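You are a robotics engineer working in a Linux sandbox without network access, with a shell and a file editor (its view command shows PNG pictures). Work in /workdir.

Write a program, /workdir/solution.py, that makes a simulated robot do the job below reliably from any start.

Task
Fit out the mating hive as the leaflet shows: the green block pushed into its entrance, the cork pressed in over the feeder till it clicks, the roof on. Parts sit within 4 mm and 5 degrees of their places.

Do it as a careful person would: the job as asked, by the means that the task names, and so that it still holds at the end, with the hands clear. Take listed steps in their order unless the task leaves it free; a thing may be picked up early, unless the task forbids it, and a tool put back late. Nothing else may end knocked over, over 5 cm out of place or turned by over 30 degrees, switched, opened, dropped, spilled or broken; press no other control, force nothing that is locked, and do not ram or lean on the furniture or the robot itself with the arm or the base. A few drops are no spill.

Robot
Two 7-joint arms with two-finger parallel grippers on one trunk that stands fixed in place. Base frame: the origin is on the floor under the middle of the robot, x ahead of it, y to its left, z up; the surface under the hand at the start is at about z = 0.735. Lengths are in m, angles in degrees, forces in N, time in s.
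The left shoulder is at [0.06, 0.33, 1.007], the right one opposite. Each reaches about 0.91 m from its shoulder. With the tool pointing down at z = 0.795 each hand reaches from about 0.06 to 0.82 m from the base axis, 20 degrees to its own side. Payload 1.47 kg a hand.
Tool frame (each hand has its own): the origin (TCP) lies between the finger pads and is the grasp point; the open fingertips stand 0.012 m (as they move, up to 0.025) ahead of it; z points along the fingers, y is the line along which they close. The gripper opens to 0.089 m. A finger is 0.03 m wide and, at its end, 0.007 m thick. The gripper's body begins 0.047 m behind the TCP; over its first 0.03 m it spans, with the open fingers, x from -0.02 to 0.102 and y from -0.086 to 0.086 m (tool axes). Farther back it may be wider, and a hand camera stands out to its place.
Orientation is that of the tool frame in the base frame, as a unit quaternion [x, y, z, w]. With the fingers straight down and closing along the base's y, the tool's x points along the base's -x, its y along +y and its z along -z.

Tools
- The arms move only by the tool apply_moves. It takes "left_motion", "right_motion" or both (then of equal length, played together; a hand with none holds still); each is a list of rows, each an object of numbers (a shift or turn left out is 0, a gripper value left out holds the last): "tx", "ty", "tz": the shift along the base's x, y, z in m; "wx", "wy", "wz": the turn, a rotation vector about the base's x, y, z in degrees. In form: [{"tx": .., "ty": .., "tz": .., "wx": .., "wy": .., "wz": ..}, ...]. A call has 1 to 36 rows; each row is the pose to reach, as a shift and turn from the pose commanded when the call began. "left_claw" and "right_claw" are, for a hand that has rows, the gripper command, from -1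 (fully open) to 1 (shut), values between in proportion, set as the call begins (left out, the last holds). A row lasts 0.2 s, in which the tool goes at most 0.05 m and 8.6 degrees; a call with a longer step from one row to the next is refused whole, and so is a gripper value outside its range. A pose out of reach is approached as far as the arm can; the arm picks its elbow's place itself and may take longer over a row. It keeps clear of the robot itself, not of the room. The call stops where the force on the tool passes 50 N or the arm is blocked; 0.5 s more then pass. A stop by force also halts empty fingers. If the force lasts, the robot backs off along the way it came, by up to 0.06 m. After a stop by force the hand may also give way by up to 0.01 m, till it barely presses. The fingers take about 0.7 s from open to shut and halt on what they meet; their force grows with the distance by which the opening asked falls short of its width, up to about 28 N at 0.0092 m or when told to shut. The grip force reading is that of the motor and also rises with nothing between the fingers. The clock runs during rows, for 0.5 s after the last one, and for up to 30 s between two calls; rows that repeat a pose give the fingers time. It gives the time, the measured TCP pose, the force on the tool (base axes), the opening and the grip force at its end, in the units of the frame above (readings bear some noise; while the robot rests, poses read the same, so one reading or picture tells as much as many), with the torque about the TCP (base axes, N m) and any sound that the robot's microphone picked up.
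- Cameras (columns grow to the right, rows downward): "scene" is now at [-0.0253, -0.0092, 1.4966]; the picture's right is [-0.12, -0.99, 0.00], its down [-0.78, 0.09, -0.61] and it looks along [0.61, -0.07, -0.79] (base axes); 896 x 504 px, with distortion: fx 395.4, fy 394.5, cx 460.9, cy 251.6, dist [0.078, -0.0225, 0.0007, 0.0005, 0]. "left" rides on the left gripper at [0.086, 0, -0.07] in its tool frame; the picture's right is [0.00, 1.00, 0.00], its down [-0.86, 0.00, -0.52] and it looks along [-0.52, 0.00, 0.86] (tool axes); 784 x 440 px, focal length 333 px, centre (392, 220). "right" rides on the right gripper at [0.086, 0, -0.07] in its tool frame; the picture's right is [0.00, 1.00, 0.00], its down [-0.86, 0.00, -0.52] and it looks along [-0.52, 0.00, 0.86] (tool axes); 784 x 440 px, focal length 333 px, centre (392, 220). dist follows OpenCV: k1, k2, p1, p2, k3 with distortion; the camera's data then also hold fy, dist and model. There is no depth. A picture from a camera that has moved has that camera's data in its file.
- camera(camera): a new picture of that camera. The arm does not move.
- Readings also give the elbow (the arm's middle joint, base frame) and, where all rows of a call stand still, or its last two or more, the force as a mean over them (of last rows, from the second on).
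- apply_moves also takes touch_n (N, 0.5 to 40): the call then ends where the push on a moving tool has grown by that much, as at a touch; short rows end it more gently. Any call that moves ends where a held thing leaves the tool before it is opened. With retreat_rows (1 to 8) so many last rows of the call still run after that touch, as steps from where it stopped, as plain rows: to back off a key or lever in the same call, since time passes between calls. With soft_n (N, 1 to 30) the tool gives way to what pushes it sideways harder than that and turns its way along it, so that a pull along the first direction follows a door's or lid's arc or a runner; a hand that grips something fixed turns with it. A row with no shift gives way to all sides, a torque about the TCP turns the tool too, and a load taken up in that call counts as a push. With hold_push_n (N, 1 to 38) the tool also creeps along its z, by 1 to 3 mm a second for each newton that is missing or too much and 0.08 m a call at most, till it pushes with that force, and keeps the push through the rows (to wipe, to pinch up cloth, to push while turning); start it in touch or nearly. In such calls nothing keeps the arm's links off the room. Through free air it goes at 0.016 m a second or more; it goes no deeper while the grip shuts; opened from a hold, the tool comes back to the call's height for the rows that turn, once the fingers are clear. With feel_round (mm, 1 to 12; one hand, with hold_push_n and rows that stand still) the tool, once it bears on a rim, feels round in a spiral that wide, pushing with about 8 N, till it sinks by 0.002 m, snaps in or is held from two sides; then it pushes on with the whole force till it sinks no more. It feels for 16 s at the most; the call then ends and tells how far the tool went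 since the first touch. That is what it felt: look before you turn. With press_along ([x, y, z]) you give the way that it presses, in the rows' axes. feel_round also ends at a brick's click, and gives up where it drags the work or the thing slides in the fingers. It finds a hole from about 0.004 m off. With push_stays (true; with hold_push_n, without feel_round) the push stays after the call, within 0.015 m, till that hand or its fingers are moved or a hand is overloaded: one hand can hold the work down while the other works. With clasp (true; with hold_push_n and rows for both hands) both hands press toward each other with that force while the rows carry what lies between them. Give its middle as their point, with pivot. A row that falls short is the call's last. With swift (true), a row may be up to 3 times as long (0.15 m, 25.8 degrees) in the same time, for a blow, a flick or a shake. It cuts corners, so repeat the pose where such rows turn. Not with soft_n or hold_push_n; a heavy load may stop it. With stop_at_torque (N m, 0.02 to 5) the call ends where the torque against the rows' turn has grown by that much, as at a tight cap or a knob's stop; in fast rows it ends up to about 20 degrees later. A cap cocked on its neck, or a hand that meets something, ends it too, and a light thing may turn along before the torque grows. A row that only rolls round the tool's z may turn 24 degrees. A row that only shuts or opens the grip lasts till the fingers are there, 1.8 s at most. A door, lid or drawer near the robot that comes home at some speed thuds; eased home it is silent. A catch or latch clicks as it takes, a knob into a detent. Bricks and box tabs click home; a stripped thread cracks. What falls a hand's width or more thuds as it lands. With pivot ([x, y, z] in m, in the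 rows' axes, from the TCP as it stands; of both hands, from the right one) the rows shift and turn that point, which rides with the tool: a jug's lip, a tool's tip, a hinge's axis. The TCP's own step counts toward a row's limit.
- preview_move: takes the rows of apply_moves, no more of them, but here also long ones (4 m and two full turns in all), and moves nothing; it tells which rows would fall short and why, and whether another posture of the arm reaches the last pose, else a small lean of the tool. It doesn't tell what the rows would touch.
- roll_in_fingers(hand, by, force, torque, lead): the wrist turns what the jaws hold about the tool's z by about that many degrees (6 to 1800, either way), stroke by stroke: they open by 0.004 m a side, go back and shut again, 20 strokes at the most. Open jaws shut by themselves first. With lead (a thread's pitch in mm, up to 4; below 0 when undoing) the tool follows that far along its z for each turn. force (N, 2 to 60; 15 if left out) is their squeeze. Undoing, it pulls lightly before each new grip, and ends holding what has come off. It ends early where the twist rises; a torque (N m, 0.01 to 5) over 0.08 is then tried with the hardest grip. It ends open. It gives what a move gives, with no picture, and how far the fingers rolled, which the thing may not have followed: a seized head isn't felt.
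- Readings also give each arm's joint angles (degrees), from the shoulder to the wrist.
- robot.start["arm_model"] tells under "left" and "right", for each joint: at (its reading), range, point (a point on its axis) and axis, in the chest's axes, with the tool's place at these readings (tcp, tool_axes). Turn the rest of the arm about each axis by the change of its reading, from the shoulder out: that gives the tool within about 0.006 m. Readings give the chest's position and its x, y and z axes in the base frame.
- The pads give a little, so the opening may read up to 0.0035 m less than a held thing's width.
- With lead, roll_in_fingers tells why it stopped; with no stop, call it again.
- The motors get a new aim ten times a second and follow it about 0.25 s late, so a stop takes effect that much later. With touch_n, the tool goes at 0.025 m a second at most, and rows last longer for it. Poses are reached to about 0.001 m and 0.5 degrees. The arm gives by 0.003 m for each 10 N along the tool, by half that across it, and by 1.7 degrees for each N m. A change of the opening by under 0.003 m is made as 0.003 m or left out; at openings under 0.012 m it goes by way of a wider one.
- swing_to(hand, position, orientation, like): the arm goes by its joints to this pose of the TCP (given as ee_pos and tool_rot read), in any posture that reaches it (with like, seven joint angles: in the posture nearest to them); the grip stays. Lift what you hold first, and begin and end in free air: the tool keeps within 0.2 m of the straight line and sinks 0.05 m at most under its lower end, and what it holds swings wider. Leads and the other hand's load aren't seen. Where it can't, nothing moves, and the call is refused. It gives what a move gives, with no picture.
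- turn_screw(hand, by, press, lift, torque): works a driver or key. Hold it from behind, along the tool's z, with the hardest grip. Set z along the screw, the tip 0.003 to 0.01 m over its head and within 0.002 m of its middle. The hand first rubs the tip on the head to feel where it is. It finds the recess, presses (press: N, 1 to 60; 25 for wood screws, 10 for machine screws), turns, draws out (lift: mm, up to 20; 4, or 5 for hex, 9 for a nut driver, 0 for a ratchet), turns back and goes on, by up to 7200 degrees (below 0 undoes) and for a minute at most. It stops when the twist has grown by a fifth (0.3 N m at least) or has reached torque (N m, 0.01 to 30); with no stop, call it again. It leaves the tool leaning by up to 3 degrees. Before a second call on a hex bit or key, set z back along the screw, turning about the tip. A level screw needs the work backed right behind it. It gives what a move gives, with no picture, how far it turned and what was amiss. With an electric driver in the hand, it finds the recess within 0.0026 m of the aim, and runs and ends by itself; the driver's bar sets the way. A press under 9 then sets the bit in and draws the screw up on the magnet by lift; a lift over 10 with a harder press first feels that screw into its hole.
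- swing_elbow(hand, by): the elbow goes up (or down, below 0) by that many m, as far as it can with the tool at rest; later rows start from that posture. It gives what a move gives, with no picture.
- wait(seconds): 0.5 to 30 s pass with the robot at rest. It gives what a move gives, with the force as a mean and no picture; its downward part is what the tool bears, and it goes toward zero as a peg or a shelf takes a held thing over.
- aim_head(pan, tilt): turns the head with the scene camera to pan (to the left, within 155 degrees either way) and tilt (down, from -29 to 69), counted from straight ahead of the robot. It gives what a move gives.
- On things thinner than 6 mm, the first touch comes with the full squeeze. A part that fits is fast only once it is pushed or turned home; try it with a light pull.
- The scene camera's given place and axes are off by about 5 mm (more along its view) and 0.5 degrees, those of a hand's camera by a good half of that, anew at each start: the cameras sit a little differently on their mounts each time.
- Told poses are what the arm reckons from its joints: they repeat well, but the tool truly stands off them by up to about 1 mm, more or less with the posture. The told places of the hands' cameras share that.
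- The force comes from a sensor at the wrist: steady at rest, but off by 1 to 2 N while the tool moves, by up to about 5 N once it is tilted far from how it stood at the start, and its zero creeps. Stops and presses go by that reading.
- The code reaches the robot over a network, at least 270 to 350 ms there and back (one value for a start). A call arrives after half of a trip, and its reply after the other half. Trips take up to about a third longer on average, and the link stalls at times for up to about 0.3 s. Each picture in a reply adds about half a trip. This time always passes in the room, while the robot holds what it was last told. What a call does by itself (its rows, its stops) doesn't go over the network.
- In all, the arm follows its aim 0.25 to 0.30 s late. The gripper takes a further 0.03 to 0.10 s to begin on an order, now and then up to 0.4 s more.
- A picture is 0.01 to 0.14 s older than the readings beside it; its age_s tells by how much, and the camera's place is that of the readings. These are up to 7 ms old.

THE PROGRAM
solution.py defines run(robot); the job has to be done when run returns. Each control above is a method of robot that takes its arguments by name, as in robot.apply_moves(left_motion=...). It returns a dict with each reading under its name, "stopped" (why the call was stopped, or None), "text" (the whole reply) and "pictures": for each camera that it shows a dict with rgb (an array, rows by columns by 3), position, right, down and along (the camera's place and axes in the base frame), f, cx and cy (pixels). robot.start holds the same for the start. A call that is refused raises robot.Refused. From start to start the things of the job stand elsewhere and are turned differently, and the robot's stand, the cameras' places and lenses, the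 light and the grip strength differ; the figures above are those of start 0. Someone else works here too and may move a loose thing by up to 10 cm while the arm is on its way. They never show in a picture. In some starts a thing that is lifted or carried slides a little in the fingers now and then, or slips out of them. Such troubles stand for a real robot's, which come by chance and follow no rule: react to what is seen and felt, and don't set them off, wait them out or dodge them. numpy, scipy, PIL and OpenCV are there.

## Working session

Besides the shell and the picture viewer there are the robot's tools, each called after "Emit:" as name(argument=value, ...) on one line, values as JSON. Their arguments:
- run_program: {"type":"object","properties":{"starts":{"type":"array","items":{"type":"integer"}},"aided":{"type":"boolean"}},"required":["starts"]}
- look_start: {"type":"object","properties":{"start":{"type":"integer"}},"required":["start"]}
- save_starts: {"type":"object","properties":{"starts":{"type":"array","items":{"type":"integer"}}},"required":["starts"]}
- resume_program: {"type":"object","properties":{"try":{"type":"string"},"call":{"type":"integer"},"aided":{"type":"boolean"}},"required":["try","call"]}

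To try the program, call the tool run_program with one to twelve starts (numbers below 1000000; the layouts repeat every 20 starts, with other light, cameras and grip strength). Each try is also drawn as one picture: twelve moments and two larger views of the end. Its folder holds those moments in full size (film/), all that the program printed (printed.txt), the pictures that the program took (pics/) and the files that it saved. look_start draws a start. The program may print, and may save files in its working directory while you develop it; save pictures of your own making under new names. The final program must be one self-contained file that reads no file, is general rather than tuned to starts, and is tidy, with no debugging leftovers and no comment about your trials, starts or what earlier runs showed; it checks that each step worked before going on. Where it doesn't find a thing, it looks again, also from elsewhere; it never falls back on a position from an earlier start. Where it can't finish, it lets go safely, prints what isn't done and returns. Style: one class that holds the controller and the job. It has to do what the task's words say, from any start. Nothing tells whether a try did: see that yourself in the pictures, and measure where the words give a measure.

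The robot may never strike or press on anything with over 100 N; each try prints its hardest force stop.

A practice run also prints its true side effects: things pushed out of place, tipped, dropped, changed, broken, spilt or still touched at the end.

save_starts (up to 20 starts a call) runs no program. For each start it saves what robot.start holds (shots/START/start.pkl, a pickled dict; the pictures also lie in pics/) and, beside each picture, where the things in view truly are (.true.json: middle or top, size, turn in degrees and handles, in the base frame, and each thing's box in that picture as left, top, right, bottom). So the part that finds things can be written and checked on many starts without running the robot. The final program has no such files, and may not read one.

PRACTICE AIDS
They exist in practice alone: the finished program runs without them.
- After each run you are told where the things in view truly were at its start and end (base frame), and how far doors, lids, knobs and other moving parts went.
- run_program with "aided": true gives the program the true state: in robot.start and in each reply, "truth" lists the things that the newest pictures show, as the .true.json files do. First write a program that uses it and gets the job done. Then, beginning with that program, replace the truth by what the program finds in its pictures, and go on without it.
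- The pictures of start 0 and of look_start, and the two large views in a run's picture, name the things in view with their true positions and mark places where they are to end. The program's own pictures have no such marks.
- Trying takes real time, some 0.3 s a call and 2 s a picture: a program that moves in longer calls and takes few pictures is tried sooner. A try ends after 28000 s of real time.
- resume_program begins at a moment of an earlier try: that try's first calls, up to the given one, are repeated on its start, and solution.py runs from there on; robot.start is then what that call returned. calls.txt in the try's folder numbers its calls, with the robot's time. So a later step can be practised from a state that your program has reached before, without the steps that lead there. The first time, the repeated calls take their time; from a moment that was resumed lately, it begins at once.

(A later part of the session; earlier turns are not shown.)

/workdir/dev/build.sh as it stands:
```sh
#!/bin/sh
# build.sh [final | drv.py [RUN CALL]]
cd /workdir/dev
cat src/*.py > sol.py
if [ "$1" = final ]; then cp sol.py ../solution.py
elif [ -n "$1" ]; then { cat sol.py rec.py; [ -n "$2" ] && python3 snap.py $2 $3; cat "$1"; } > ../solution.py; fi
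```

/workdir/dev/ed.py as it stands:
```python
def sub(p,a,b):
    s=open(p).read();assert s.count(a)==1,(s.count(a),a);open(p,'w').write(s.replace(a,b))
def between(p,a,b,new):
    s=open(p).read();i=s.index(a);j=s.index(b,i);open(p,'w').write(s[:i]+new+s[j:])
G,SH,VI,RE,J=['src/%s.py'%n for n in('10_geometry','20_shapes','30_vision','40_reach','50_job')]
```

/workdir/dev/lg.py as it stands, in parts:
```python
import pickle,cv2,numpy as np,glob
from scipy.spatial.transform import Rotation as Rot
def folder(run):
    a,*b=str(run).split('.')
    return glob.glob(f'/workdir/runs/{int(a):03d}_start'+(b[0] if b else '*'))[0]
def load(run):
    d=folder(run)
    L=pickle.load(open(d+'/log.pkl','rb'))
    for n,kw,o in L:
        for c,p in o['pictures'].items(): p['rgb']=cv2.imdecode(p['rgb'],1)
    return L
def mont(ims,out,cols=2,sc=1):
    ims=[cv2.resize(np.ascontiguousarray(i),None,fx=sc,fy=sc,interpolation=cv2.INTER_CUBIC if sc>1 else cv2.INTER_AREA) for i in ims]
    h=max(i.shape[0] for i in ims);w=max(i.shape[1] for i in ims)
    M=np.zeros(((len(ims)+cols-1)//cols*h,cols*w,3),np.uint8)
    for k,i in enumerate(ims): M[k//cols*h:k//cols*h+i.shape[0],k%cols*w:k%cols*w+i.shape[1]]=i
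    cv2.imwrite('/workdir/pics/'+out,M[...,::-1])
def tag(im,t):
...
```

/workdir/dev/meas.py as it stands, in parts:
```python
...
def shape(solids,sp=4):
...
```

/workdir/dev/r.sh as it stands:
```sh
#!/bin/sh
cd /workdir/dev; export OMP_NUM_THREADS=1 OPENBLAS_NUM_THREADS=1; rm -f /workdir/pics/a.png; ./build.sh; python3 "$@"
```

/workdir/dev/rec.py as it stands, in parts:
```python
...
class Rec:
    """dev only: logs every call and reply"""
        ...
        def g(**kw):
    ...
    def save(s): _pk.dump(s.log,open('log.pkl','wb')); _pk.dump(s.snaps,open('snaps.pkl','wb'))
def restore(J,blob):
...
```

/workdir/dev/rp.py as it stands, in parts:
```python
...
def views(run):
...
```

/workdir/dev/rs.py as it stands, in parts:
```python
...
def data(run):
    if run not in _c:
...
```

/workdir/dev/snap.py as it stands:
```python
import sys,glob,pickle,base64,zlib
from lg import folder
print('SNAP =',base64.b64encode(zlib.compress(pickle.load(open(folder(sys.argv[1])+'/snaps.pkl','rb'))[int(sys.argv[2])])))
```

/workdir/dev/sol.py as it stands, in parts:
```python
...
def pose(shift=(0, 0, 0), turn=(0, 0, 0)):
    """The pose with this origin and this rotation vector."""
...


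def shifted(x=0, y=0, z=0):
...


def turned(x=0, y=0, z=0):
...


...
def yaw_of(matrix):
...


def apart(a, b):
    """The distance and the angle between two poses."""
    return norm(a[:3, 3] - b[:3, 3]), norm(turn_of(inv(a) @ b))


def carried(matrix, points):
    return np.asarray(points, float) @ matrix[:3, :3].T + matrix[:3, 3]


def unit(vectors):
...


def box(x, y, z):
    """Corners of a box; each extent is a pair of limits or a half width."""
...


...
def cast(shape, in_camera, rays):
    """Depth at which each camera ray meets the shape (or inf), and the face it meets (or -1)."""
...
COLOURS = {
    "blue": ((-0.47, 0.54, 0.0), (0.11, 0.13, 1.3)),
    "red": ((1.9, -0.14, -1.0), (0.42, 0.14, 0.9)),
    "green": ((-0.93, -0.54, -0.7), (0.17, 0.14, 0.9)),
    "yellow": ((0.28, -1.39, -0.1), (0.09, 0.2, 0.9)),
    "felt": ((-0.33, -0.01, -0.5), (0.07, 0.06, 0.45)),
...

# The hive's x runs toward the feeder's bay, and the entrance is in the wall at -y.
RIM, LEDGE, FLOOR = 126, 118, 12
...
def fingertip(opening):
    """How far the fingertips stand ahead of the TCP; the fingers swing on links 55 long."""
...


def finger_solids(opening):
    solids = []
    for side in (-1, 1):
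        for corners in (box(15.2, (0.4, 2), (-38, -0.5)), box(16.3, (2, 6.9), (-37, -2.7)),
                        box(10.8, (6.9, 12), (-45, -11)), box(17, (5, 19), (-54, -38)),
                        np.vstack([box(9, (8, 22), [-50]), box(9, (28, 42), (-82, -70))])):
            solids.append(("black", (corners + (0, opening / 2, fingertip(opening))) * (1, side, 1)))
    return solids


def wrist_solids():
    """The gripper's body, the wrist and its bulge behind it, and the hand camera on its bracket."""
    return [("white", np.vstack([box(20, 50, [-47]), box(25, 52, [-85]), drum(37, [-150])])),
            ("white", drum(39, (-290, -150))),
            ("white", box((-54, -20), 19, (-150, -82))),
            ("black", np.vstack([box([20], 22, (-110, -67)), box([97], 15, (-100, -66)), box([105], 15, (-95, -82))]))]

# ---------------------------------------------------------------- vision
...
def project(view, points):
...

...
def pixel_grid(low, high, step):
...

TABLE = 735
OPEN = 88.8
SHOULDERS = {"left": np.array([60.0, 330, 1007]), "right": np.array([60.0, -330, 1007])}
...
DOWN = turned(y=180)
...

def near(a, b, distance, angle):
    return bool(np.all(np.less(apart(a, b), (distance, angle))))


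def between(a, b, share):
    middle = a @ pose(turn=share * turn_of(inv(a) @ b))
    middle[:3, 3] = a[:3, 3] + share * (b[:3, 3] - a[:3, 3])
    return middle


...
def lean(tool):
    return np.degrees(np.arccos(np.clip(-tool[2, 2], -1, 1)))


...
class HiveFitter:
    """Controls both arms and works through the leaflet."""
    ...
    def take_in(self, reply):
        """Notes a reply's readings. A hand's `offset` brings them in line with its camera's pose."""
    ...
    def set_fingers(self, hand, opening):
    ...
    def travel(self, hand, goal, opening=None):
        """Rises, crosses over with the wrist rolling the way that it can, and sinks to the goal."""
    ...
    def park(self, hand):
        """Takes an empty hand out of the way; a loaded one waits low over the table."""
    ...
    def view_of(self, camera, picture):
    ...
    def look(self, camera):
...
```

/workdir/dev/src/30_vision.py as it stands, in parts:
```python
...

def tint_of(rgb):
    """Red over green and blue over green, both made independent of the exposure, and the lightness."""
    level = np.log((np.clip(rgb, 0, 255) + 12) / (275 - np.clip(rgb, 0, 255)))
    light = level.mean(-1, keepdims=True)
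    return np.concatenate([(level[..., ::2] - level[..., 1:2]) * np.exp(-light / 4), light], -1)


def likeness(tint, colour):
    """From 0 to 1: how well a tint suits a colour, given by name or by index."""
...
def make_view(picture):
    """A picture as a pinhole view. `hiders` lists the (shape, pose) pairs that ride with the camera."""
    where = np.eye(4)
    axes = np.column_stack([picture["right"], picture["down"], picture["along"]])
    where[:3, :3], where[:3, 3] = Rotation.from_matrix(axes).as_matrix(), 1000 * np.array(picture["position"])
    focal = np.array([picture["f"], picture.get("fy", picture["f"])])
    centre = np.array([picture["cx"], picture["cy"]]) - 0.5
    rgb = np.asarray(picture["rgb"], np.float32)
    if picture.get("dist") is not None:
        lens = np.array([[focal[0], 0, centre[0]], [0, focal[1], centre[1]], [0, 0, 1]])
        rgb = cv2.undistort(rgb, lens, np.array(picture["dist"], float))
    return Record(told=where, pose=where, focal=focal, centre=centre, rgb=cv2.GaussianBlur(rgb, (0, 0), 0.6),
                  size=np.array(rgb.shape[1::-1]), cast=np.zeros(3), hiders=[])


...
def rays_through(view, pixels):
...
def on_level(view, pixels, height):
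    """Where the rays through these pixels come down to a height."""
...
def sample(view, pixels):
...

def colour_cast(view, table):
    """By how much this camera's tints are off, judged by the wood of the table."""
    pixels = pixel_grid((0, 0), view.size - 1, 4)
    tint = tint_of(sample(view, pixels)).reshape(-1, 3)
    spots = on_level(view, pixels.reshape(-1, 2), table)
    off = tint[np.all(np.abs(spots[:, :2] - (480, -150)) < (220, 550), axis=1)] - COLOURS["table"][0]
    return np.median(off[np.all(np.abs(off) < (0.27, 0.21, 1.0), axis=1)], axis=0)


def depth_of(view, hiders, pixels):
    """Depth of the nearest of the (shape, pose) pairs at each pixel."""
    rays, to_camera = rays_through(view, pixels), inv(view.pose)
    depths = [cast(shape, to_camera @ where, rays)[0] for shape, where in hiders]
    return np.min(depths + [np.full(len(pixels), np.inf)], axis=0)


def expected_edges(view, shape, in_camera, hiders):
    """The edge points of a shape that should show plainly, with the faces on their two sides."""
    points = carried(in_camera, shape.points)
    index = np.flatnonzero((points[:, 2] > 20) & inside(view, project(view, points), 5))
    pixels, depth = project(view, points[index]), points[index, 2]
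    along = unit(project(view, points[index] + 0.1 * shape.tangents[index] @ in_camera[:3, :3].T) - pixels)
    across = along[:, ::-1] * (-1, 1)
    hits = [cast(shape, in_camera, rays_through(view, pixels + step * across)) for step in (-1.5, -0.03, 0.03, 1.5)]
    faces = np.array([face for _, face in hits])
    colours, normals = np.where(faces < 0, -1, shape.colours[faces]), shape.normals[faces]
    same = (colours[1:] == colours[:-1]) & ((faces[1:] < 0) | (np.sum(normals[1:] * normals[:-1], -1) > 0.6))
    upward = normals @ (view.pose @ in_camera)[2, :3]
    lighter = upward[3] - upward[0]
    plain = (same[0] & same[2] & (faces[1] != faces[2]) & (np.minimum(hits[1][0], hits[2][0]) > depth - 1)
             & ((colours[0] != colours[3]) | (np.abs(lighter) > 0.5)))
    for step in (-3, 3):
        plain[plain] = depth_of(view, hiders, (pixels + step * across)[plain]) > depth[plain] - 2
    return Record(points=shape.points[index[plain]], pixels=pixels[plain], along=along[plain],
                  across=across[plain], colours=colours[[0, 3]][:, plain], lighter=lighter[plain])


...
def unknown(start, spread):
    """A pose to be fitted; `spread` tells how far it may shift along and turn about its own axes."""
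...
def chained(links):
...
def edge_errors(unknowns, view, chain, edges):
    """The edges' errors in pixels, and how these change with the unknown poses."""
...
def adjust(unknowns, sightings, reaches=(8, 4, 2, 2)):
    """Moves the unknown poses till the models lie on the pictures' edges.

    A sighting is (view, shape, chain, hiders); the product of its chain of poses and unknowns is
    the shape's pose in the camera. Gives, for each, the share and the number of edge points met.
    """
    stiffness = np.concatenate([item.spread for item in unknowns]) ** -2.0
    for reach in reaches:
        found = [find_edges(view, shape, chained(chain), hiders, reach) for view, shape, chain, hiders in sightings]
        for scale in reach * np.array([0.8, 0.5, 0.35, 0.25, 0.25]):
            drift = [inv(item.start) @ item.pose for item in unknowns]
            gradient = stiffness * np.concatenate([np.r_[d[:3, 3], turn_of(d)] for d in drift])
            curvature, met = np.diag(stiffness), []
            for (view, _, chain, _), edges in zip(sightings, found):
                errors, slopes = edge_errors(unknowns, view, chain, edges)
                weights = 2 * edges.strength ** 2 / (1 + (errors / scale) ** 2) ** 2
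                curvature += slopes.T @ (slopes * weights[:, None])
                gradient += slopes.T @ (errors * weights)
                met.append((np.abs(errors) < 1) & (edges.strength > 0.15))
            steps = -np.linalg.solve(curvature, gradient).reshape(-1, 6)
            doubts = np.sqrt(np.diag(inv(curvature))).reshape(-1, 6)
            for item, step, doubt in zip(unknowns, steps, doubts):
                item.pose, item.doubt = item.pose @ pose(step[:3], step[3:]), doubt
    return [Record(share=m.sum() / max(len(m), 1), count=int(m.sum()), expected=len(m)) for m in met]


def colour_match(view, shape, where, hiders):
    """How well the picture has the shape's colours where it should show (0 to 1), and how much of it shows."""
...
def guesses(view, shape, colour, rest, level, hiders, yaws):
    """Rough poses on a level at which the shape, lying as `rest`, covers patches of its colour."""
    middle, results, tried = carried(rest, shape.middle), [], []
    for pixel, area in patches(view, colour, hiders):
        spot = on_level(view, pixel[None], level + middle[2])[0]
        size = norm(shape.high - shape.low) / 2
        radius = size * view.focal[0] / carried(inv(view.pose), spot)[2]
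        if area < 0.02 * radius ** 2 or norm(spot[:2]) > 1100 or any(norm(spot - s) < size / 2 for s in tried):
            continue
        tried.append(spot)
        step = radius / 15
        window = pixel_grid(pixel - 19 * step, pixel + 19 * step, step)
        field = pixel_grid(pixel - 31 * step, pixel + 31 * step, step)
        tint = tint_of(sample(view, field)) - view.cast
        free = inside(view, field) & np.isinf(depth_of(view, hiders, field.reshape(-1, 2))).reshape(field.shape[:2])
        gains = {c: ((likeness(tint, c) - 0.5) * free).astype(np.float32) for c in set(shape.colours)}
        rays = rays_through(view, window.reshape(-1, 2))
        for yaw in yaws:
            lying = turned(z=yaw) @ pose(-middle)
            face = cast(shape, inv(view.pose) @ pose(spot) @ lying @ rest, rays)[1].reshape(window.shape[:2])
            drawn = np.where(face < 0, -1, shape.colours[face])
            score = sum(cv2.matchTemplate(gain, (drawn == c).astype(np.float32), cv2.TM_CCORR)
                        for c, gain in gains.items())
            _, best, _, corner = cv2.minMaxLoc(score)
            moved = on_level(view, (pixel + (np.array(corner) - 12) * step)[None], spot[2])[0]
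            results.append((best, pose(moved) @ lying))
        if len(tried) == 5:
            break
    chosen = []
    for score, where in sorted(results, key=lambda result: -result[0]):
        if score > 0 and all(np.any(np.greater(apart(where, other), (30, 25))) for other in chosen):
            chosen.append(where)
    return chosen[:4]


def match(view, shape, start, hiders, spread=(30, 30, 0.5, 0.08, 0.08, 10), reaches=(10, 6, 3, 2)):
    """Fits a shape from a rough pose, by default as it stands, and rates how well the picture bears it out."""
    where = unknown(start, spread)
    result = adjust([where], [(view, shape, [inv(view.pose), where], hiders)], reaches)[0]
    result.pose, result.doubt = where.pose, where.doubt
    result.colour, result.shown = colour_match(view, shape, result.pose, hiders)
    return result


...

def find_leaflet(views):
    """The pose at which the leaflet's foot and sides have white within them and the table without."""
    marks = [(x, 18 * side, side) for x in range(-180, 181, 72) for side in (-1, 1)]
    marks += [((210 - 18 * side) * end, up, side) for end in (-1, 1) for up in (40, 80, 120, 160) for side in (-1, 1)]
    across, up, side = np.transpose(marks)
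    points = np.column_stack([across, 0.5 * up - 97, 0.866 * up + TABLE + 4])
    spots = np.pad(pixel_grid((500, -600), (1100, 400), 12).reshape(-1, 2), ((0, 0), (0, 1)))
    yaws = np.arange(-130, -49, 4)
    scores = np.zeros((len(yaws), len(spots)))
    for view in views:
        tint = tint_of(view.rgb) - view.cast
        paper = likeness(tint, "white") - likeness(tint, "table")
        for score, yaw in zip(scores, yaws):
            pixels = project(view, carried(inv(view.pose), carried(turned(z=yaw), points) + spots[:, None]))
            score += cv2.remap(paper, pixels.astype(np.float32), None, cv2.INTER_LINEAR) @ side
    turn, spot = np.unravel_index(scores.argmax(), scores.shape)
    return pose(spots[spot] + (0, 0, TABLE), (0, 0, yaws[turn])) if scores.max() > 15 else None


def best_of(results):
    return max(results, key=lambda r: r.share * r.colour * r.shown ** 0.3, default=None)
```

```bash
cd /workdir/dev; cat > x.py <<'E'
from rs import *
for run in ['14.%d'%i for i in (0,1,2,3,4,6,8,14,15,16)]+['12.11','12.12']:
  L=pickle.load(open(folder(run)+'/log.pkl','rb'))
  for s in('left','right'):
    A=np.array([o[s+'_joint angles'] for n,kw,o in L if s+'_joint angles' in o])
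    print(run,s[0],A.min(0).round().astype(int),A.max(0).round().astype(int))
print([j['range'] for j in L[0][2]['arm_model']['left']['joints']] if 'joints' in L[0][2]['arm_model']['left'] else L[0][2]['arm_model']['left'])
L=pickle.load(open(folder('14.2')+'/log.pkl','rb'));p=None
for k,(n,kw,o) in enumerate(L[:280]):
    if 'left_motion' in kw:
        a=np.array(o['left_joint angles'])
        if p is None or abs(a[0]-p[0])>25: print(k,o['left_ee_pos'],a,o['left_elbow'])
        p=a
E
./r.sh x.py | cut -c1-200; cat e2.py | head -40
```

```text
14.0 l [ -66  -61  -25   61  -44   40 -149] [ 52  57  61 138  43  85  77]
14.0 r [   7  -48  -60   64  -27    8 -138] [ 78  48  16 138  31  91  74]
14.1 l [ -21  -42  -16   54  -34   26 -144] [ 40  51  36 138  14  88  68]
14.1 r [  13  -47 -155   70  -32   19 -145] [155  54 -13 157  42  95  63]
14.2 l [  -6  -74 -125   55  -71    3 -139] [176  51  15 158  25 106  88]
14.2 r [  -6  -56  -99   54 -130   -4 -140] [132  54  17 145  23 101 132]
14.3 l [ -19  -39 -108   50  -66  -25 -139] [143  50  31 163  34  89 145]
14.3 r [ -12  -44  -37   70  -21    7 -139] [ 70  43  22 145  18  88 102]
14.4 l [ -26  -39  -24   68  -47   46 -149] [ 52  54  32 134   6  85  56]
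14.4 r [ -17  -45  -44   69  -24   24 -153] [ 62  38  23 158   7  86 113]
14.6 l [-146  -75  -14   49  -38  -22 -145] [ 31  68 163 156  38 101  82]
14.6 r [ -23  -53  -42   75  -32   43 -133] [ 83  36  20 139  10 101  70]
14.8 l [  -5  -42  -45   78  -28   32 -135] [ 85  34  21 140   7  96  46]
14.8 r [ -16  -45  -20   72  -14   48 -142] [ 47  38  22 138  14  87  49]
14.14 l [ -28  -44  -22  113  -11   47 -141] [ 53 -18  28 133  15  87  19]
14.14 r [  -6  -46  -46   58  -80    5 -160] [ 80  55  17 140  23 103  95]
14.15 l [ -32  -45  -17  114  -27   27 -153] [ 40  23  46 141  17  84  28]
14.15 r [   9  -46  -45   68  -23   24 -139] [ 79  46  12 147  11  88  64]
14.16 l [ -96  -55  -21   72  -32   31 -143] [ 52  31 126 158  45  90 122]
14.16 r [  -1  -48  -72   53  -31   23 -139] [ 86  61   0 158  67  95  78]
12.11 l [   2  -51  -36   78  -20   30 -148] [ 62  32  -1 133   5  88  46]
12.11 r [  -6  -64  -94   70  -44   24 -156] [100  49   5 155  30 107 113]
12.12 l [  -9  -45  -44   69  -30   11 -141] [ 57  40  18 154  44  93 146]
12.12 r [ -12  -64  -98   75  -45   32 -156] [ 80  31  11 142  14 109  89]
{'at': [50.9, -17.35, -12.86, 117.38, -3.89, 79.59, -140.65], 'range': [[-175.0, 175.0], [-116.0, 118.0], [-175.0, 175.0], [-3.0, 181.0], [-175.0, 175.0], [-95.0, 178.0], [-175.0, 175.0]], 'point': [[
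1 [0.3307, 0.5045, 1.0828] [  2.5 -34.6 -25.1 125.5 -13.9  86.5 -31.6] [-0.0659, 0.3579, 1.2751]
16 [0.3478, 0.1127, 0.9041] [ 40.3 -16.2  -3.2 144.5  -0.9  51.8 -78.3] [0.038, 0.3521, 1.3031]
84 [0.3295, 0.5292, 1.0795] [  2.4 -32.8 -28.5 124.1 -14.9  85.6 -20.4] [-0.0592, 0.36, 1.2781]
152 [0.5441, -0.1735, 0.9907] [ 54.9  34.4  -2.2  72.7 -28.6  60.2  73. ] [0.1819, 0.1599, 1.219]
163 [0.3288, 0.5298, 1.0808] [ 24.7 -42.  -41.3 122.8 -26.1  91.3  -8.6] [-0.077, 0.431, 1.2511]
228 [0.5804, 0.2928, 0.9055] [ 41.    5.3 -39.3 128.7  24.8  31.4 -46.6] [0.1331, 0.311, 1.2947]
265 [0.6231, 0.033, 0.9199] [ 171.   -51.7 -117.8   72.8  -44.6   80.4   23.4] [0.31, 0.322, 1.1691]
274 [0.3991, 0.3297, 0.9247] [ 85.  -74.1 -63.1 140.8 -59.5  93.4  50.6] [0.0831, 0.608, 1.11]

def run(robot):
    np.set_printoptions(suppress=True, linewidth=170,precision=1)
    robot=Rec(robot);J=HiveFitter(robot);restore(J,SNAP);J.take_in(robot.start)
    h=J.hands[1];J.park(J.hands[0])
    for name,ang,ds in (('-x',0,(22,30,38,44,48,52,56,62,70)),('-x+y',45,(45,52,58,64,70,78)),('y',90,(48,54,60,66,72,80)),('+x',180,(30,45,60,80,95,103,108,114)),('+x+y',135,(56,64,72,80,90))):
        first=True
        for d in ds:
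            T=J.hive.pose@shifted(114+d,0,135)@turned(z=180+ang)@DOWN
            if first:
                J.travel(h,J.cruising(raised(T,30)),0);J.observe(J.look('right'),J.hive);first=False
                T=J.hive.pose@shifted(114+d,0,135)@turned(z=180+ang)@DOWN
            J.move(h,[raised(T,20)])
            ok=J.sink(h,raised(T,-107),2,5)
            print(name,d,'free' if ok else 'rim %.1f behind TCP'%(J.hive.pose[2,3]+126-h.pose[2,3]),(inv(h.pose)@J.hive.pose@[114,0,126,1])[:2],end='; ')
            J.move(h,[raised(T,20)],step=20)
        print()
    robot.save()
```

```bash
cd /workdir/dev; cat > e3.py <<'E'

def run(robot):
    np.set_printoptions(suppress=True, linewidth=170,precision=1)
    robot=Rec(robot);J=HiveFitter(robot);restore(J,SNAP);J.take_in(robot.start);robot.job=J
    l,r=J.hands
    def ja(h): return np.array(J.reply[h.side+'_joint angles']).round().astype(int)
    J.park(l);J.park(r)
    for h in (l,r):
      for up in (0,1):
        for x,y in ((623,33),(540,-100),(580,290),(480,-60)):
            J.park(h);a=ja(h)
            if up: J.take_in(robot.swing_elbow(hand=h.side,by=0.3));h.aim=pose(-h.offset)@h.pose
            b=ja(h)
            try: J.travel(h,shifted(x,y*h.out,930)@turned(z=180+30*h.out)@DOWN)
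            except Setback as e: print(e)
            print(h.side,up,a[:3],b[:3],(x,y),ja(h))
      J.park(h)
    J.travel(l,shifted(450,0,960)@turned(z=-90)@DOWN)
    J.travel(r,shifted(450,-290,1000)@turned(z=-90)@DOWN@turned(y=45))
    for w in (88.8,68,50,30,10):
        J.set_fingers(l,w);J.look('right')
    robot.save()
E
./build.sh e3.py 14.2 14; head -20 ../runs/014_start2/calls.txt | tail -7 | cut -c1-100
```

```text
14 28.2 s camera
15 58.0 s apply_moves
16 62.5 s apply_moves
17 62.8 s camera
18 64.6 s apply_moves
19 71.3 s apply_moves
20 73.1 s apply_moves
```

Emit:
resume_program(try="014_start2", call=14, aided=true)

```text
start 2: the program ran to its end; ended at 204 s after 53 calls; force stops 0; side effects: none; picture: runs/015_start2/film.png
truly, at the start (base frame, m): hive box middle [0.568, -0.154, 0.798], turned 98.0 degrees; wax frame middle [0.58, 0.294, 0.801], turned -90.0 degrees; wax frame middle [0.58, 0.252, 0.801], turned -90.0 degrees; wax frame middle [0.58, 0.21, 0.801], turned -90.0 degrees; wax frame middle [0.58, 0.168, 0.801], turned -90.0 degrees; queen excluder middle [0.58, 0.122, 0.796], turned -90.0 degrees; feeder tub middle [0.368, 0.252, 0.786], turned -90.0 degrees; entrance block middle [0.356, 0.132, 0.746], turned -27.0 degrees; crown board middle [0.365, -0.084, 0.747], turned -92.0 degrees; hive roof middle [0.491, -0.459, 0.776], turned 17.0 degrees; cork middle [0.625, 0.034, 0.747], turned -79.0 degrees
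truly, at the end (base frame, m): hive box middle [0.568, -0.154, 0.798], turned 98.0 degrees; wax frame middle [0.58, 0.294, 0.801], turned -90.0 degrees; wax frame middle [0.58, 0.252, 0.801], turned -90.0 degrees; wax frame middle [0.58, 0.21, 0.801], turned -90.0 degrees; wax frame middle [0.58, 0.168, 0.801], turned -90.0 degrees; queen excluder middle [0.58, 0.122, 0.796], turned -90.0 degrees; feeder tub middle [0.368, 0.252, 0.786], turned -90.0 degrees; entrance block middle [0.356, 0.132, 0.746], turned -27.0 degrees; crown board middle [0.365, -0.084, 0.747], turned -92.0 degrees; hive roof middle [0.491, -0.459, 0.776], turned 17.0 degrees; cork middle [0.625, 0.034, 0.747], turned -79.0 degrees; hive leaflet middle [0.832, -0.119, 0.868], turned -83.0 degrees
left 0 [ -6 -31 -22] [ -6 -31 -22] (623, 33) [20 36 11 74 -7 71 62]
left 0 [ -8 -30 -21] [ -8 -30 -21] (540, -100) [ 28  39  22  71 -14  73  79]
left 0 [ -8 -30 -21] [ -8 -30 -21] (580, 290) [  4  12   0 108   0  60  34]
left 0 [-10 -30 -20] [-10 -30 -20] (480, -60) [ 18  24  30  95 -13  64  81]
left 1 [-10 -30 -20] [-33 -28  -2] (623, 33) [  6  39  33  73 -21  73  69]
left 1 [-35 -28  -1] [-35 -28  -1] (540, -100) [ 16  44  43  69 -29  77  86]
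left 1 [-38 -28   1] [-38 -28   1] (580, 290) [-22  14  29 108  -8  60  40]
left 1 [-39 -28   2] [-39 -28   2] (480, -60) [ -2  34  57  94 -30  69  92]
right 0 [ 13 -36 -35] [ 13 -36 -35] (623, 33) [34 36 -9 74  5 71 55]
right 0 [ 14 -37 -35] [ 14 -37 -35] (540, -100) [39 37  5 71 -3 72 73]
right 0 [ 12 -36 -34] [ 12 -36 -34] (580, 290) [ 24  12 -21 109   5  60  31]
right 0 [ 12 -36 -34] [ 12 -36 -34] (480, -60) [34 22 11 95 -4 64 76]
right 1 [ 12 -36 -34] [-10 -30 -20] (623, 33) [18 36 14 74 -8 71 62]
right 1 [-11 -30 -19] [-11 -30 -19] (540, -100) [ 26  39  24  71 -15  73  80]
right 1 [-13 -29 -18] [-13 -29 -18] (580, 290) [  0  12   5 108  -1  60  36]
right 1 [-13 -29 -17] [-13 -29 -17] (480, -60) [ 16  25  33  94 -15  66  82]
```

```bash
cd /workdir/dev; cat > x.py <<'E'
from rs import *
L=load('15.2');S=pickle.load(open(folder('15.2')+'/snaps.pkl','rb'));J=data('14.2')[2]
ims=[]
for k in range(len(L)):
    if L[k][0]!='camera':continue
    restore(J,S[k-1]);p=L[k][2]['pictures']['right'];v=J.view_of('right',p);v.raw=p['rgb'];v.k=k
    l=J.hands[0];v.k='%.0f'%l.opening
    # rectify onto the plane x=-9 .. of the left tool
    sc=4;g=pixel_grid((-100,-110),(100,30),1/sc)
    side=np.sign(carried(inv(l.pose),v.pose[:3,3])[0])
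    P=carried(inv(v.pose)@l.pose,np.dstack([np.full(g.shape[:2],0.),g[...,0],g[...,1]]))
    im=cv2.remap(v.raw,project(v,P).astype(np.float32),None,cv2.INTER_CUBIC)
    im=np.clip(255*(im/255.)**.6,0,255).astype(np.uint8)
    for c,cs in finger_solids(l.opening):
        cs=cs[:,1:];hull=cs[ConvexHull(cs).vertices];cv2.polylines(im,[np.int32((hull+(100,110))*sc)],True,(255,0,0))
    ims.append(tag(im,v.k));print(carried(inv(l.pose),v.pose[:3,3]))
mont(ims[:4],'a.png',2)
E
./r.sh x.py
```

```text
[-282.11   -0.27 -149.52]
[-282.11   -0.27 -149.52]
[-282.11   -0.27 -149.52]
[-282.11   -0.37 -149.53]
[-282.11   -0.37 -149.53]
```

View /workdir/pics/a.png

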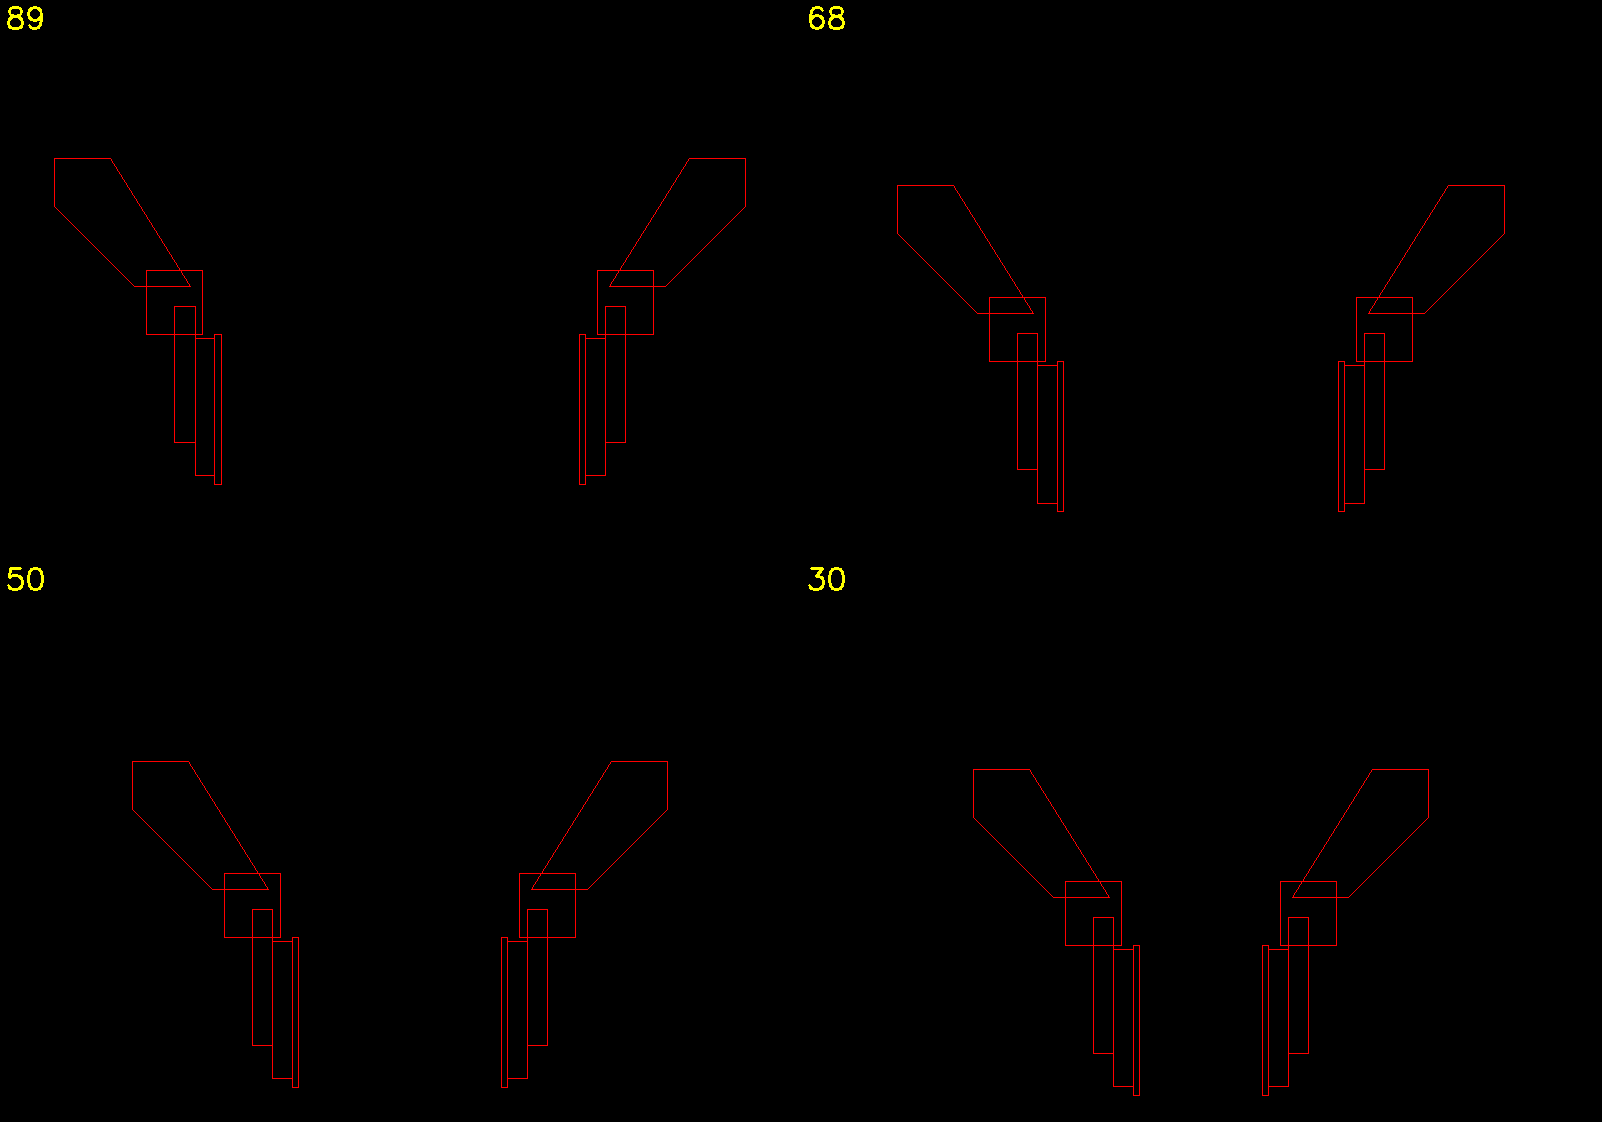

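```bash
cd /workdir/dev; cat > e3.py <<'E'

def run(robot):
    robot=Rec(robot);J=HiveFitter(robot);restore(J,SNAP);J.take_in(robot.start);robot.job=J
    l,r=J.hands
    J.park(l);J.park(r)
    J.travel(l,shifted(450,0,940)@turned(z=-90)@DOWN)
    J.travel(r,shifted(450,-190,1020)@turned(z=90)@DOWN@turned(y=-45))
    for w in (88.8,68,50,20):
        J.set_fingers(l,w);J.look('right')
    robot.save()
E
./build.sh e3.py 14.2 14; sed -i 's/15\.2/16.2/g; s/mont(ims\[:4\],.a.png.,2)/mont(ims[:4],"a.png",2,.75)/' x.py
```

```text
(no output)
```

Emit:
resume_program(try="014_start2", call=14)

```text
start 2: the program ran to its end; ended at 46 s after 11 calls; force stops 0; side effects: none; picture: runs/016_start2/film.png
truly, at the start (base frame, m): hive box middle [0.568, -0.154, 0.798], turned 98.0 degrees; wax frame middle [0.58, 0.294, 0.801], turned -90.0 degrees; wax frame middle [0.58, 0.252, 0.801], turned -90.0 degrees; wax frame middle [0.58, 0.21, 0.801], turned -90.0 degrees; wax frame middle [0.58, 0.168, 0.801], turned -90.0 degrees; queen excluder middle [0.58, 0.122, 0.796], turned -90.0 degrees; feeder tub middle [0.368, 0.252, 0.786], turned -90.0 degrees; entrance block middle [0.356, 0.132, 0.746], turned -27.0 degrees; crown board middle [0.365, -0.084, 0.747], turned -92.0 degrees; hive roof middle [0.491, -0.459, 0.776], turned 17.0 degrees; cork middle [0.625, 0.034, 0.747], turned -79.0 degrees
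truly, at the end (base frame, m): hive box middle [0.568, -0.154, 0.798], turned 98.0 degrees; wax frame middle [0.58, 0.294, 0.801], turned -90.0 degrees; wax frame middle [0.58, 0.252, 0.801], turned -90.0 degrees; wax frame middle [0.58, 0.21, 0.801], turned -90.0 degrees; wax frame middle [0.58, 0.168, 0.801], turned -90.0 degrees; queen excluder middle [0.58, 0.122, 0.796], turned -90.0 degrees; feeder tub middle [0.368, 0.252, 0.786], turned -90.0 degrees; entrance block middle [0.356, 0.132, 0.746], turned -27.0 degrees; crown board middle [0.365, -0.084, 0.747], turned -92.0 degrees; hive roof middle [0.491, -0.459, 0.776], turned 17.0 degrees; cork middle [0.625, 0.034, 0.747], turned -79.0 degrees; hive leaflet middle [0.832, -0.119, 0.868], turned -83.0 degrees
```

```bash
cd /workdir/dev; ./r.sh x.py
```

```text
[-301.43   -0.2   -71.99]
[-301.43   -0.2   -72.09]
[-301.43   -0.2   -72.09]
[-301.43   -0.2   -71.99]
```

View /workdir/pics/a.png

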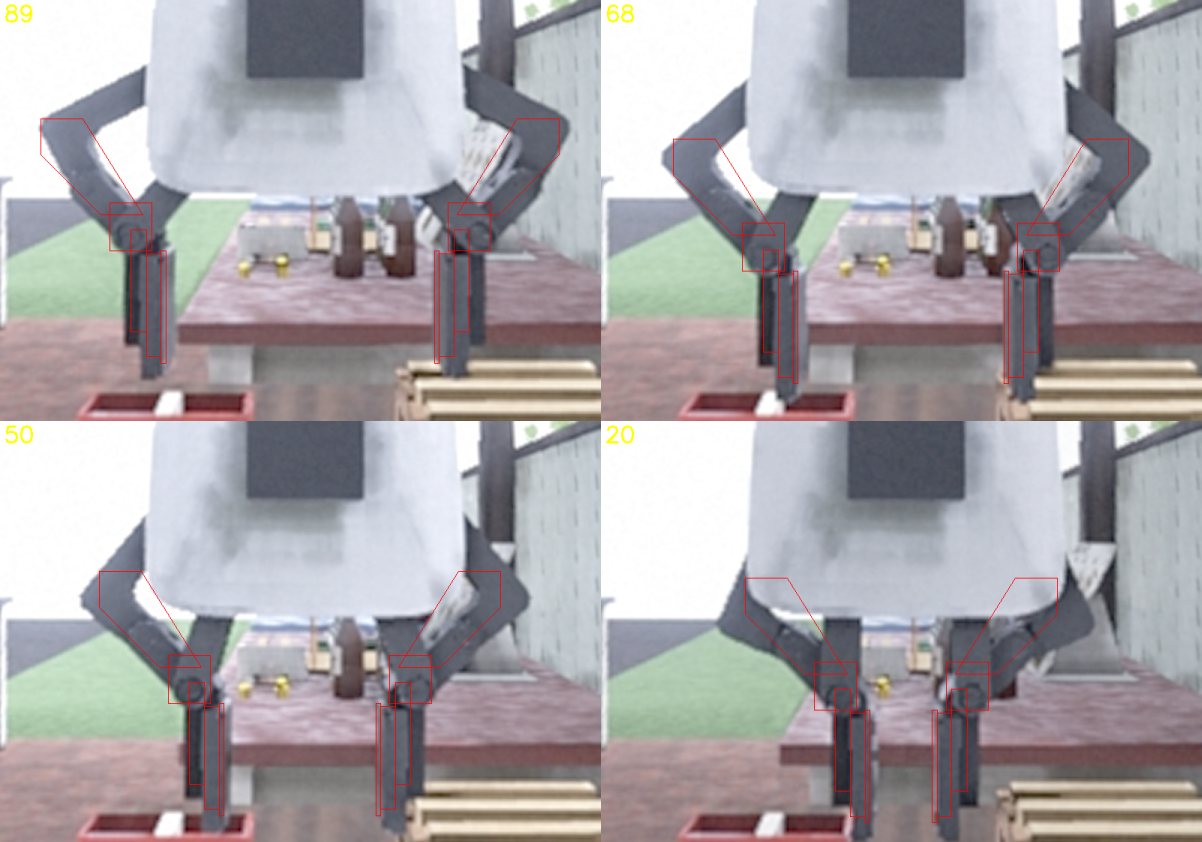

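```bash
cd /workdir/dev; cp -r src src_v14; python3 - <<'E'
from ed import *
between(SH,'def finger_solids','def wrist_solids','''def finger_solids(opening):
    """For each finger its pad, plate, rib, joint and link; the link's knuckle swings out as the fingers shut."""
    out, back = 54.5 - 0.133 * opening, -65 - 0.18 * opening
    link = np.vstack([box(9, (8, 22), [-50]), box(9, [out], (back - 3, back + 5)), box(9, [out - 28], [back - 20])])
    pieces = (box(15.2, (0.4, 2), (-38, -0.5)), box(16.3, (2, 6.9), (-37, -2.7)),
              box(10.8, (6.9, 12), (-45, -11)), box(17, (5, 19), (-54, -38)), link)
    return [("black", (corners + (0, opening / 2, fingertip(opening))) * (1, side, 1))
            for side in (-1, 1) for corners in pieces]


''')
sub(SH,'''            ("black", np.vstack([box([20], 22, (-110, -67)), box([97], 15, (-100, -66)), box([105], 15, (-95, -82))]))]''',
'''            ("black", np.vstack([box([20], 22, (-110, -67)), box([97], 15, (-100, -66)),
                                 box([105], 15, (-95, -82))]))]''')
sub(G,'''def apart(a, b):''','''def slant(matrix):
    """The angle between a pose's z axis and the vertical."""
    return np.degrees(np.arccos(np.clip(matrix[2, 2], -1, 1)))


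def apart(a, b):''')
sub(G,'''def carried(matrix''','''def near(a, b, distance, angle):
    return bool(norm(a[:3, 3] - b[:3, 3]) < distance and apart(a, b)[1] < angle)


def changed(record, **fields):
    return Record(**{**vars(record), **fields})


def carried(matrix''')
between(RE,'def near(','def between','')
sub(RE,"np.degrees(np.arccos(np.clip(-tool[2, 2], -1, 1)))","180 - slant(tool)")
sub(RE,"TABLE = 735\n","")
sub(SH,"# The hive's x runs","TABLE = 735\n# The hive's x runs")
s=open(VI).read()
s=s.replace('''def depth_of(view, hiders, pixels):
    """Depth of the nearest of the (shape, pose) pairs at each pixel."""
    rays, to_camera = rays_through(view, pixels), inv(view.pose)
    depths = [cast(shape, to_camera @ where, rays)[0] for shape, where in hiders]
    return np.min(depths + [np.full(len(pixels), np.inf)], axis=0)
''','''def known_scene(view, pixels):
    """Depth and colour of the nearest of the view's hiders at each pixel; beyond them lies the table."""
    rays, to_camera = rays_through(view, pixels), inv(view.pose)
    depths, colours = np.full(len(pixels), np.inf), np.full(len(pixels), list(COLOURS).index("table"))
    for shape, where in view.hiders:
        depth, face = cast(shape, to_camera @ where, rays)
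        nearer = depth < depths
        depths[nearer], colours[nearer] = depth[nearer], shape.colours[face[nearer]]
    return depths, colours


def depth_of(view, pixels):
    return known_scene(view, pixels)[0]
''')
s=s.replace('`hiders` lists the (shape, pose) pairs that ride with the camera','`hiders` lists the (shape, pose) pairs that may stand in the way')
s=s.replace('for view, shape, chain, hiders in sightings','for view, shape, chain in sightings').replace('(view, _, chain, _), edges','(view, _, chain), edges').replace('(view, shape, chain, hiders)','(view, shape, chain)')
s=s.replace(', hiders, ',', ').replace(', hiders)',')')
s=s.replace('''            doubts = np.sqrt(np.diag(inv(curvature))).reshape(-1, 6)
            for item, step, doubt in zip(unknowns, steps, doubts):
                item.pose, item.doubt = item.pose @ pose(step[:3], step[3:]), doubt
''','''            for item, step in zip(unknowns, steps):
                item.pose = item.pose @ pose(step[:3], step[3:])
''')
i=s.index('def match(');j=s.index('def find_leaflet')
s=s[:i]+'''def levelled(shape, start, spread):
    """The chain for fitting a shape whose spread is given about its middle, with z along the vertical."""
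    level = pose(carried(start, shape.middle), (0, 0, yaw_of(start)))
    return [unknown(level, spread), inv(level) @ start]


def match(views, shape, start, spread=STANDING, reaches=(10, 6, 3, 2)):
    """Fits a shape from a rough pose and rates how well the pictures bear it out."""
    chain = levelled(shape, start, spread)
    found = adjust(chain[:1], [(view, shape, [inv(view.pose)] + chain) for view in views], reaches)
    count, expected = np.sum([(f.count, f.expected) for f in found], axis=0)
    colours, shown = np.transpose([colour_match(view, shape, chained(chain)) for view in views])
    return Record(pose=chained(chain), count=count, expected=expected, share=count / max(expected, 1),
                  colour=colours @ shown / (shown.sum() + 1e-9), shown=shown.max())


def vagueness(view, shape, where, spread):
    """How uncertain a fit of the shape in this view would be in its worst direction."""
    chain = [inv(view.pose)] + levelled(shape, where, spread)
    slopes = edge_errors(chain[1:2], view, chain, expected_edges(view, shape, chained(chain)))[1]
    return np.sqrt(np.diag(inv(slopes.T @ slopes + np.diag(chain[1].spread ** -2.0))).max())


def best_of(results):
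    return max(results, key=lambda r: r.share * r.colour * r.shown ** 0.3, default=None)


def right_way_round(views, shape, result):
    """A match, or the one half a turn from it where the pictures speak clearly for that."""
    other = match(views, shape, result.pose @ turned(z=180))
    return other if 3 * other.count - other.expected > 3 * result.count - result.expected + 10 else result


def skin_of(shape, random, count=220):
    """Points strewn over what shows of a shape from six sides, with their faces and the area of each."""
    size = shape.high - shape.low
    area = 2 * np.sum(np.prod(size) / size) / count
    points, faces = [], []
    for axis, side in product(range(3), (-1, 1)):
        eye = shape.middle + 1e4 * side * np.eye(3)[axis]
        rays = random.uniform(shape.low, shape.high, (int(np.prod(size) / size[axis] / area) + 1, 3)) - eye
        depth, face = cast(shape, pose(-eye), rays)
        points.append(eye + rays[face >= 0] * depth[face >= 0, None])
        faces.append(face[face >= 0])
    return np.vstack(points) - shape.middle, np.concatenate(faces), area


def evidence_in(view, colours):
    """Maps of half the size: the known things' depth, and how much better than theirs each colour suits."""
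    pixels = pixel_grid((0, 0), view.size - 2, 2)
    tint = tint_of(sample(view, pixels)) - view.cast
    depth, known = (values.reshape(pixels.shape[:2]) for values in known_scene(view, pixels.reshape(-1, 2)))
    explained = np.maximum(likeness(tint, known), 0.35)
    spots = on_level(view, pixels.reshape(-1, 2), TABLE + 60).reshape(*pixels.shape[:2], 3)
    on_table = np.all(np.abs(spots[..., :2] - (500, -100)) < (330, 620), axis=-1)
    gains = np.array([(likeness(tint, colour) - explained) * on_table for colour in colours])
    return Record(depth=depth, gains=np.pad(gains[:, 1:-1, 1:-1], ((0, 0), (1, 1), (1, 1))))


def tumbled_poses(views, shape, around, radius):
    """Rough poses, in any attitude and within `radius` of a point, that explain what else is in the views."""
    random = np.random.default_rng(0)
    points, faces, area = skin_of(shape, random)
    colours, kinds = np.unique(shape.colours[faces], return_inverse=True)
    maps = [evidence_in(view, colours) for view in views]

    def worth(middles, turns):
        axes = turns.as_matrix().transpose(0, 2, 1)
        spots, normals = points @ axes + middles[:, None], shape.normals[faces] @ axes
        sunk = np.maximum(TABLE - 2 - spots[..., 2].min(1), 0) + np.maximum(norm(middles - around, axis=1) - radius, 0)
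        total = -40 * area * sunk / 10
        for view, evidence in zip(views, maps):
            local = (spots - view.pose[:3, 3]) @ view.pose[:3, :3]
            facing = np.maximum(-np.sum(normals @ view.pose[:3, :3] * unit(local), axis=-1), 0)
            column, row = np.clip(project(view, local) / 2 + 0.5, 0, view.size // 2 - 1).astype(int).transpose(2, 0, 1)
            shows = local[..., 2] < evidence.depth[row, column] + 2
            total += area * np.sum(evidence.gains[kinds, row, column] * facing * shows, axis=1)
        return total

    middles = []
    for view, evidence in zip(views, maps):
        pixels = 2 * np.argwhere(cv2.blur(evidence.gains.max(0), (3, 3)) > 0.3)[:, ::-1]
        pixels = pixels[random.integers(len(pixels), size=20000)] if len(pixels) else pixels
        middles.append(on_level(view, pixels, TABLE + 170 * random.random((len(pixels), 1)) ** 1.5))
    middles = random.permutation(np.vstack(middles))
    middles = middles[norm(middles - around, axis=1) < radius][:8000]
    if not len(middles):
        return []
    rests = Rotation.create_group("O")
    turns = (Rotation.from_rotvec(random.normal(size=(len(middles), 3)) * (0.25, 0.25, 0))
             * Rotation.from_rotvec(random.random((len(middles), 1)) * (0, 0, np.pi / 2))
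             * rests[random.integers(len(rests), size=len(middles))])
    scores = worth(middles, turns)
    for keep, step in zip((400, 300, 200, 150, 100, 80, 60, 60, 60, 60), np.geomspace(1, 0.15, 10)):
        parents = np.repeat(np.argsort(-scores)[:keep], 4000 // keep).reshape(-1, 4000 // keep)
        noise = random.normal(size=(*parents.shape, 6)) * step * (np.arange(parents.shape[1]) > 0)[:, None]
        middles = middles[parents.ravel()] + noise.reshape(-1, 6)[:, :3] * norm(shape.high - shape.low) / 12
        turns = Rotation.from_rotvec(0.25 * noise.reshape(-1, 6)[:, 3:]) * turns[parents.ravel()]
        scores = worth(middles, turns)
        best = scores.reshape(parents.shape).argmax(1) + np.arange(len(parents)) * parents.shape[1]
        middles, turns, scores = middles[best], turns[best], scores[best]
    return distinct([pose(middles[k], turns[k].as_rotvec(degrees=True)) @ pose(-shape.middle)
                     for k in np.argsort(-scores) if scores[k] > 0], 12, 15)[:10]


'''+s[j:s.index('def best_of')].rstrip()+'\n\n'
old=s[s.index('    chosen = []\n'):s.index('def levelled')]
s=s.replace(old,'''    return distinct([where for score, where in sorted(results, key=lambda result: -result[0]) if score > 0], 30, 25)[:4]


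''')
s=s.replace('def guesses(view, shape, colour, rest, level, yaws):','''def distinct(poses, distance, angle):
    chosen = []
    for where in poses:
        if not any(near(where, other, distance, angle) for other in chosen):
            chosen.append(where)
    return chosen


def standing_poses(view, shape, colour, yaws):''')
s=s.replace('"""Rough poses on a level at which the shape, lying as `rest`, covers patches of its colour."""','"""Rough poses at which the shape, standing on the table, covers patches of its colour."""')
s=s.replace("middle, results, tried = carried(rest, shape.middle), [], []","results, tried = [], []").replace("level + middle[2]","TABLE + shape.middle[2]").replace("lying = turned(z=yaw) @ pose(-middle)","standing = turned(z=yaw) @ pose(-shape.middle)").replace("@ lying @ rest,","@ standing,").replace("pose(moved) @ lying","pose(moved) @ standing")
s=s.replace('def tint_of','''# How far a pose may be off, along and about x, y and z, for a thing that stands, sits in a seat or lies anyhow.
STANDING, SEATED, ANYHOW = (30, 30, 0.5, 0.08, 0.08, 10), (1, 1, 1, 0.5, 0.5, 0.7), (8, 8, 8, 8, 8, 8)


def tint_of''',1)
s=s.replace("def colour_cast(view, table):","def colour_cast(view):").replace("pixels.reshape(-1, 2), table)","pixels.reshape(-1, 2), TABLE)")
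open(VI,'w').write(s)
E
grep -n "hiders" src/30_vision.py
```

```text
22:    """A picture as a pinhole view. `hiders` lists the (shape, pose) pairs that may stand in the way."""
33:                  size=np.array(rgb.shape[1::-1]), cast=np.zeros(3), hiders=[])
72:    """Depth and colour of the nearest of the view's hiders at each pixel; beyond them lies the table."""
75:    for shape, where in view.hiders:
```

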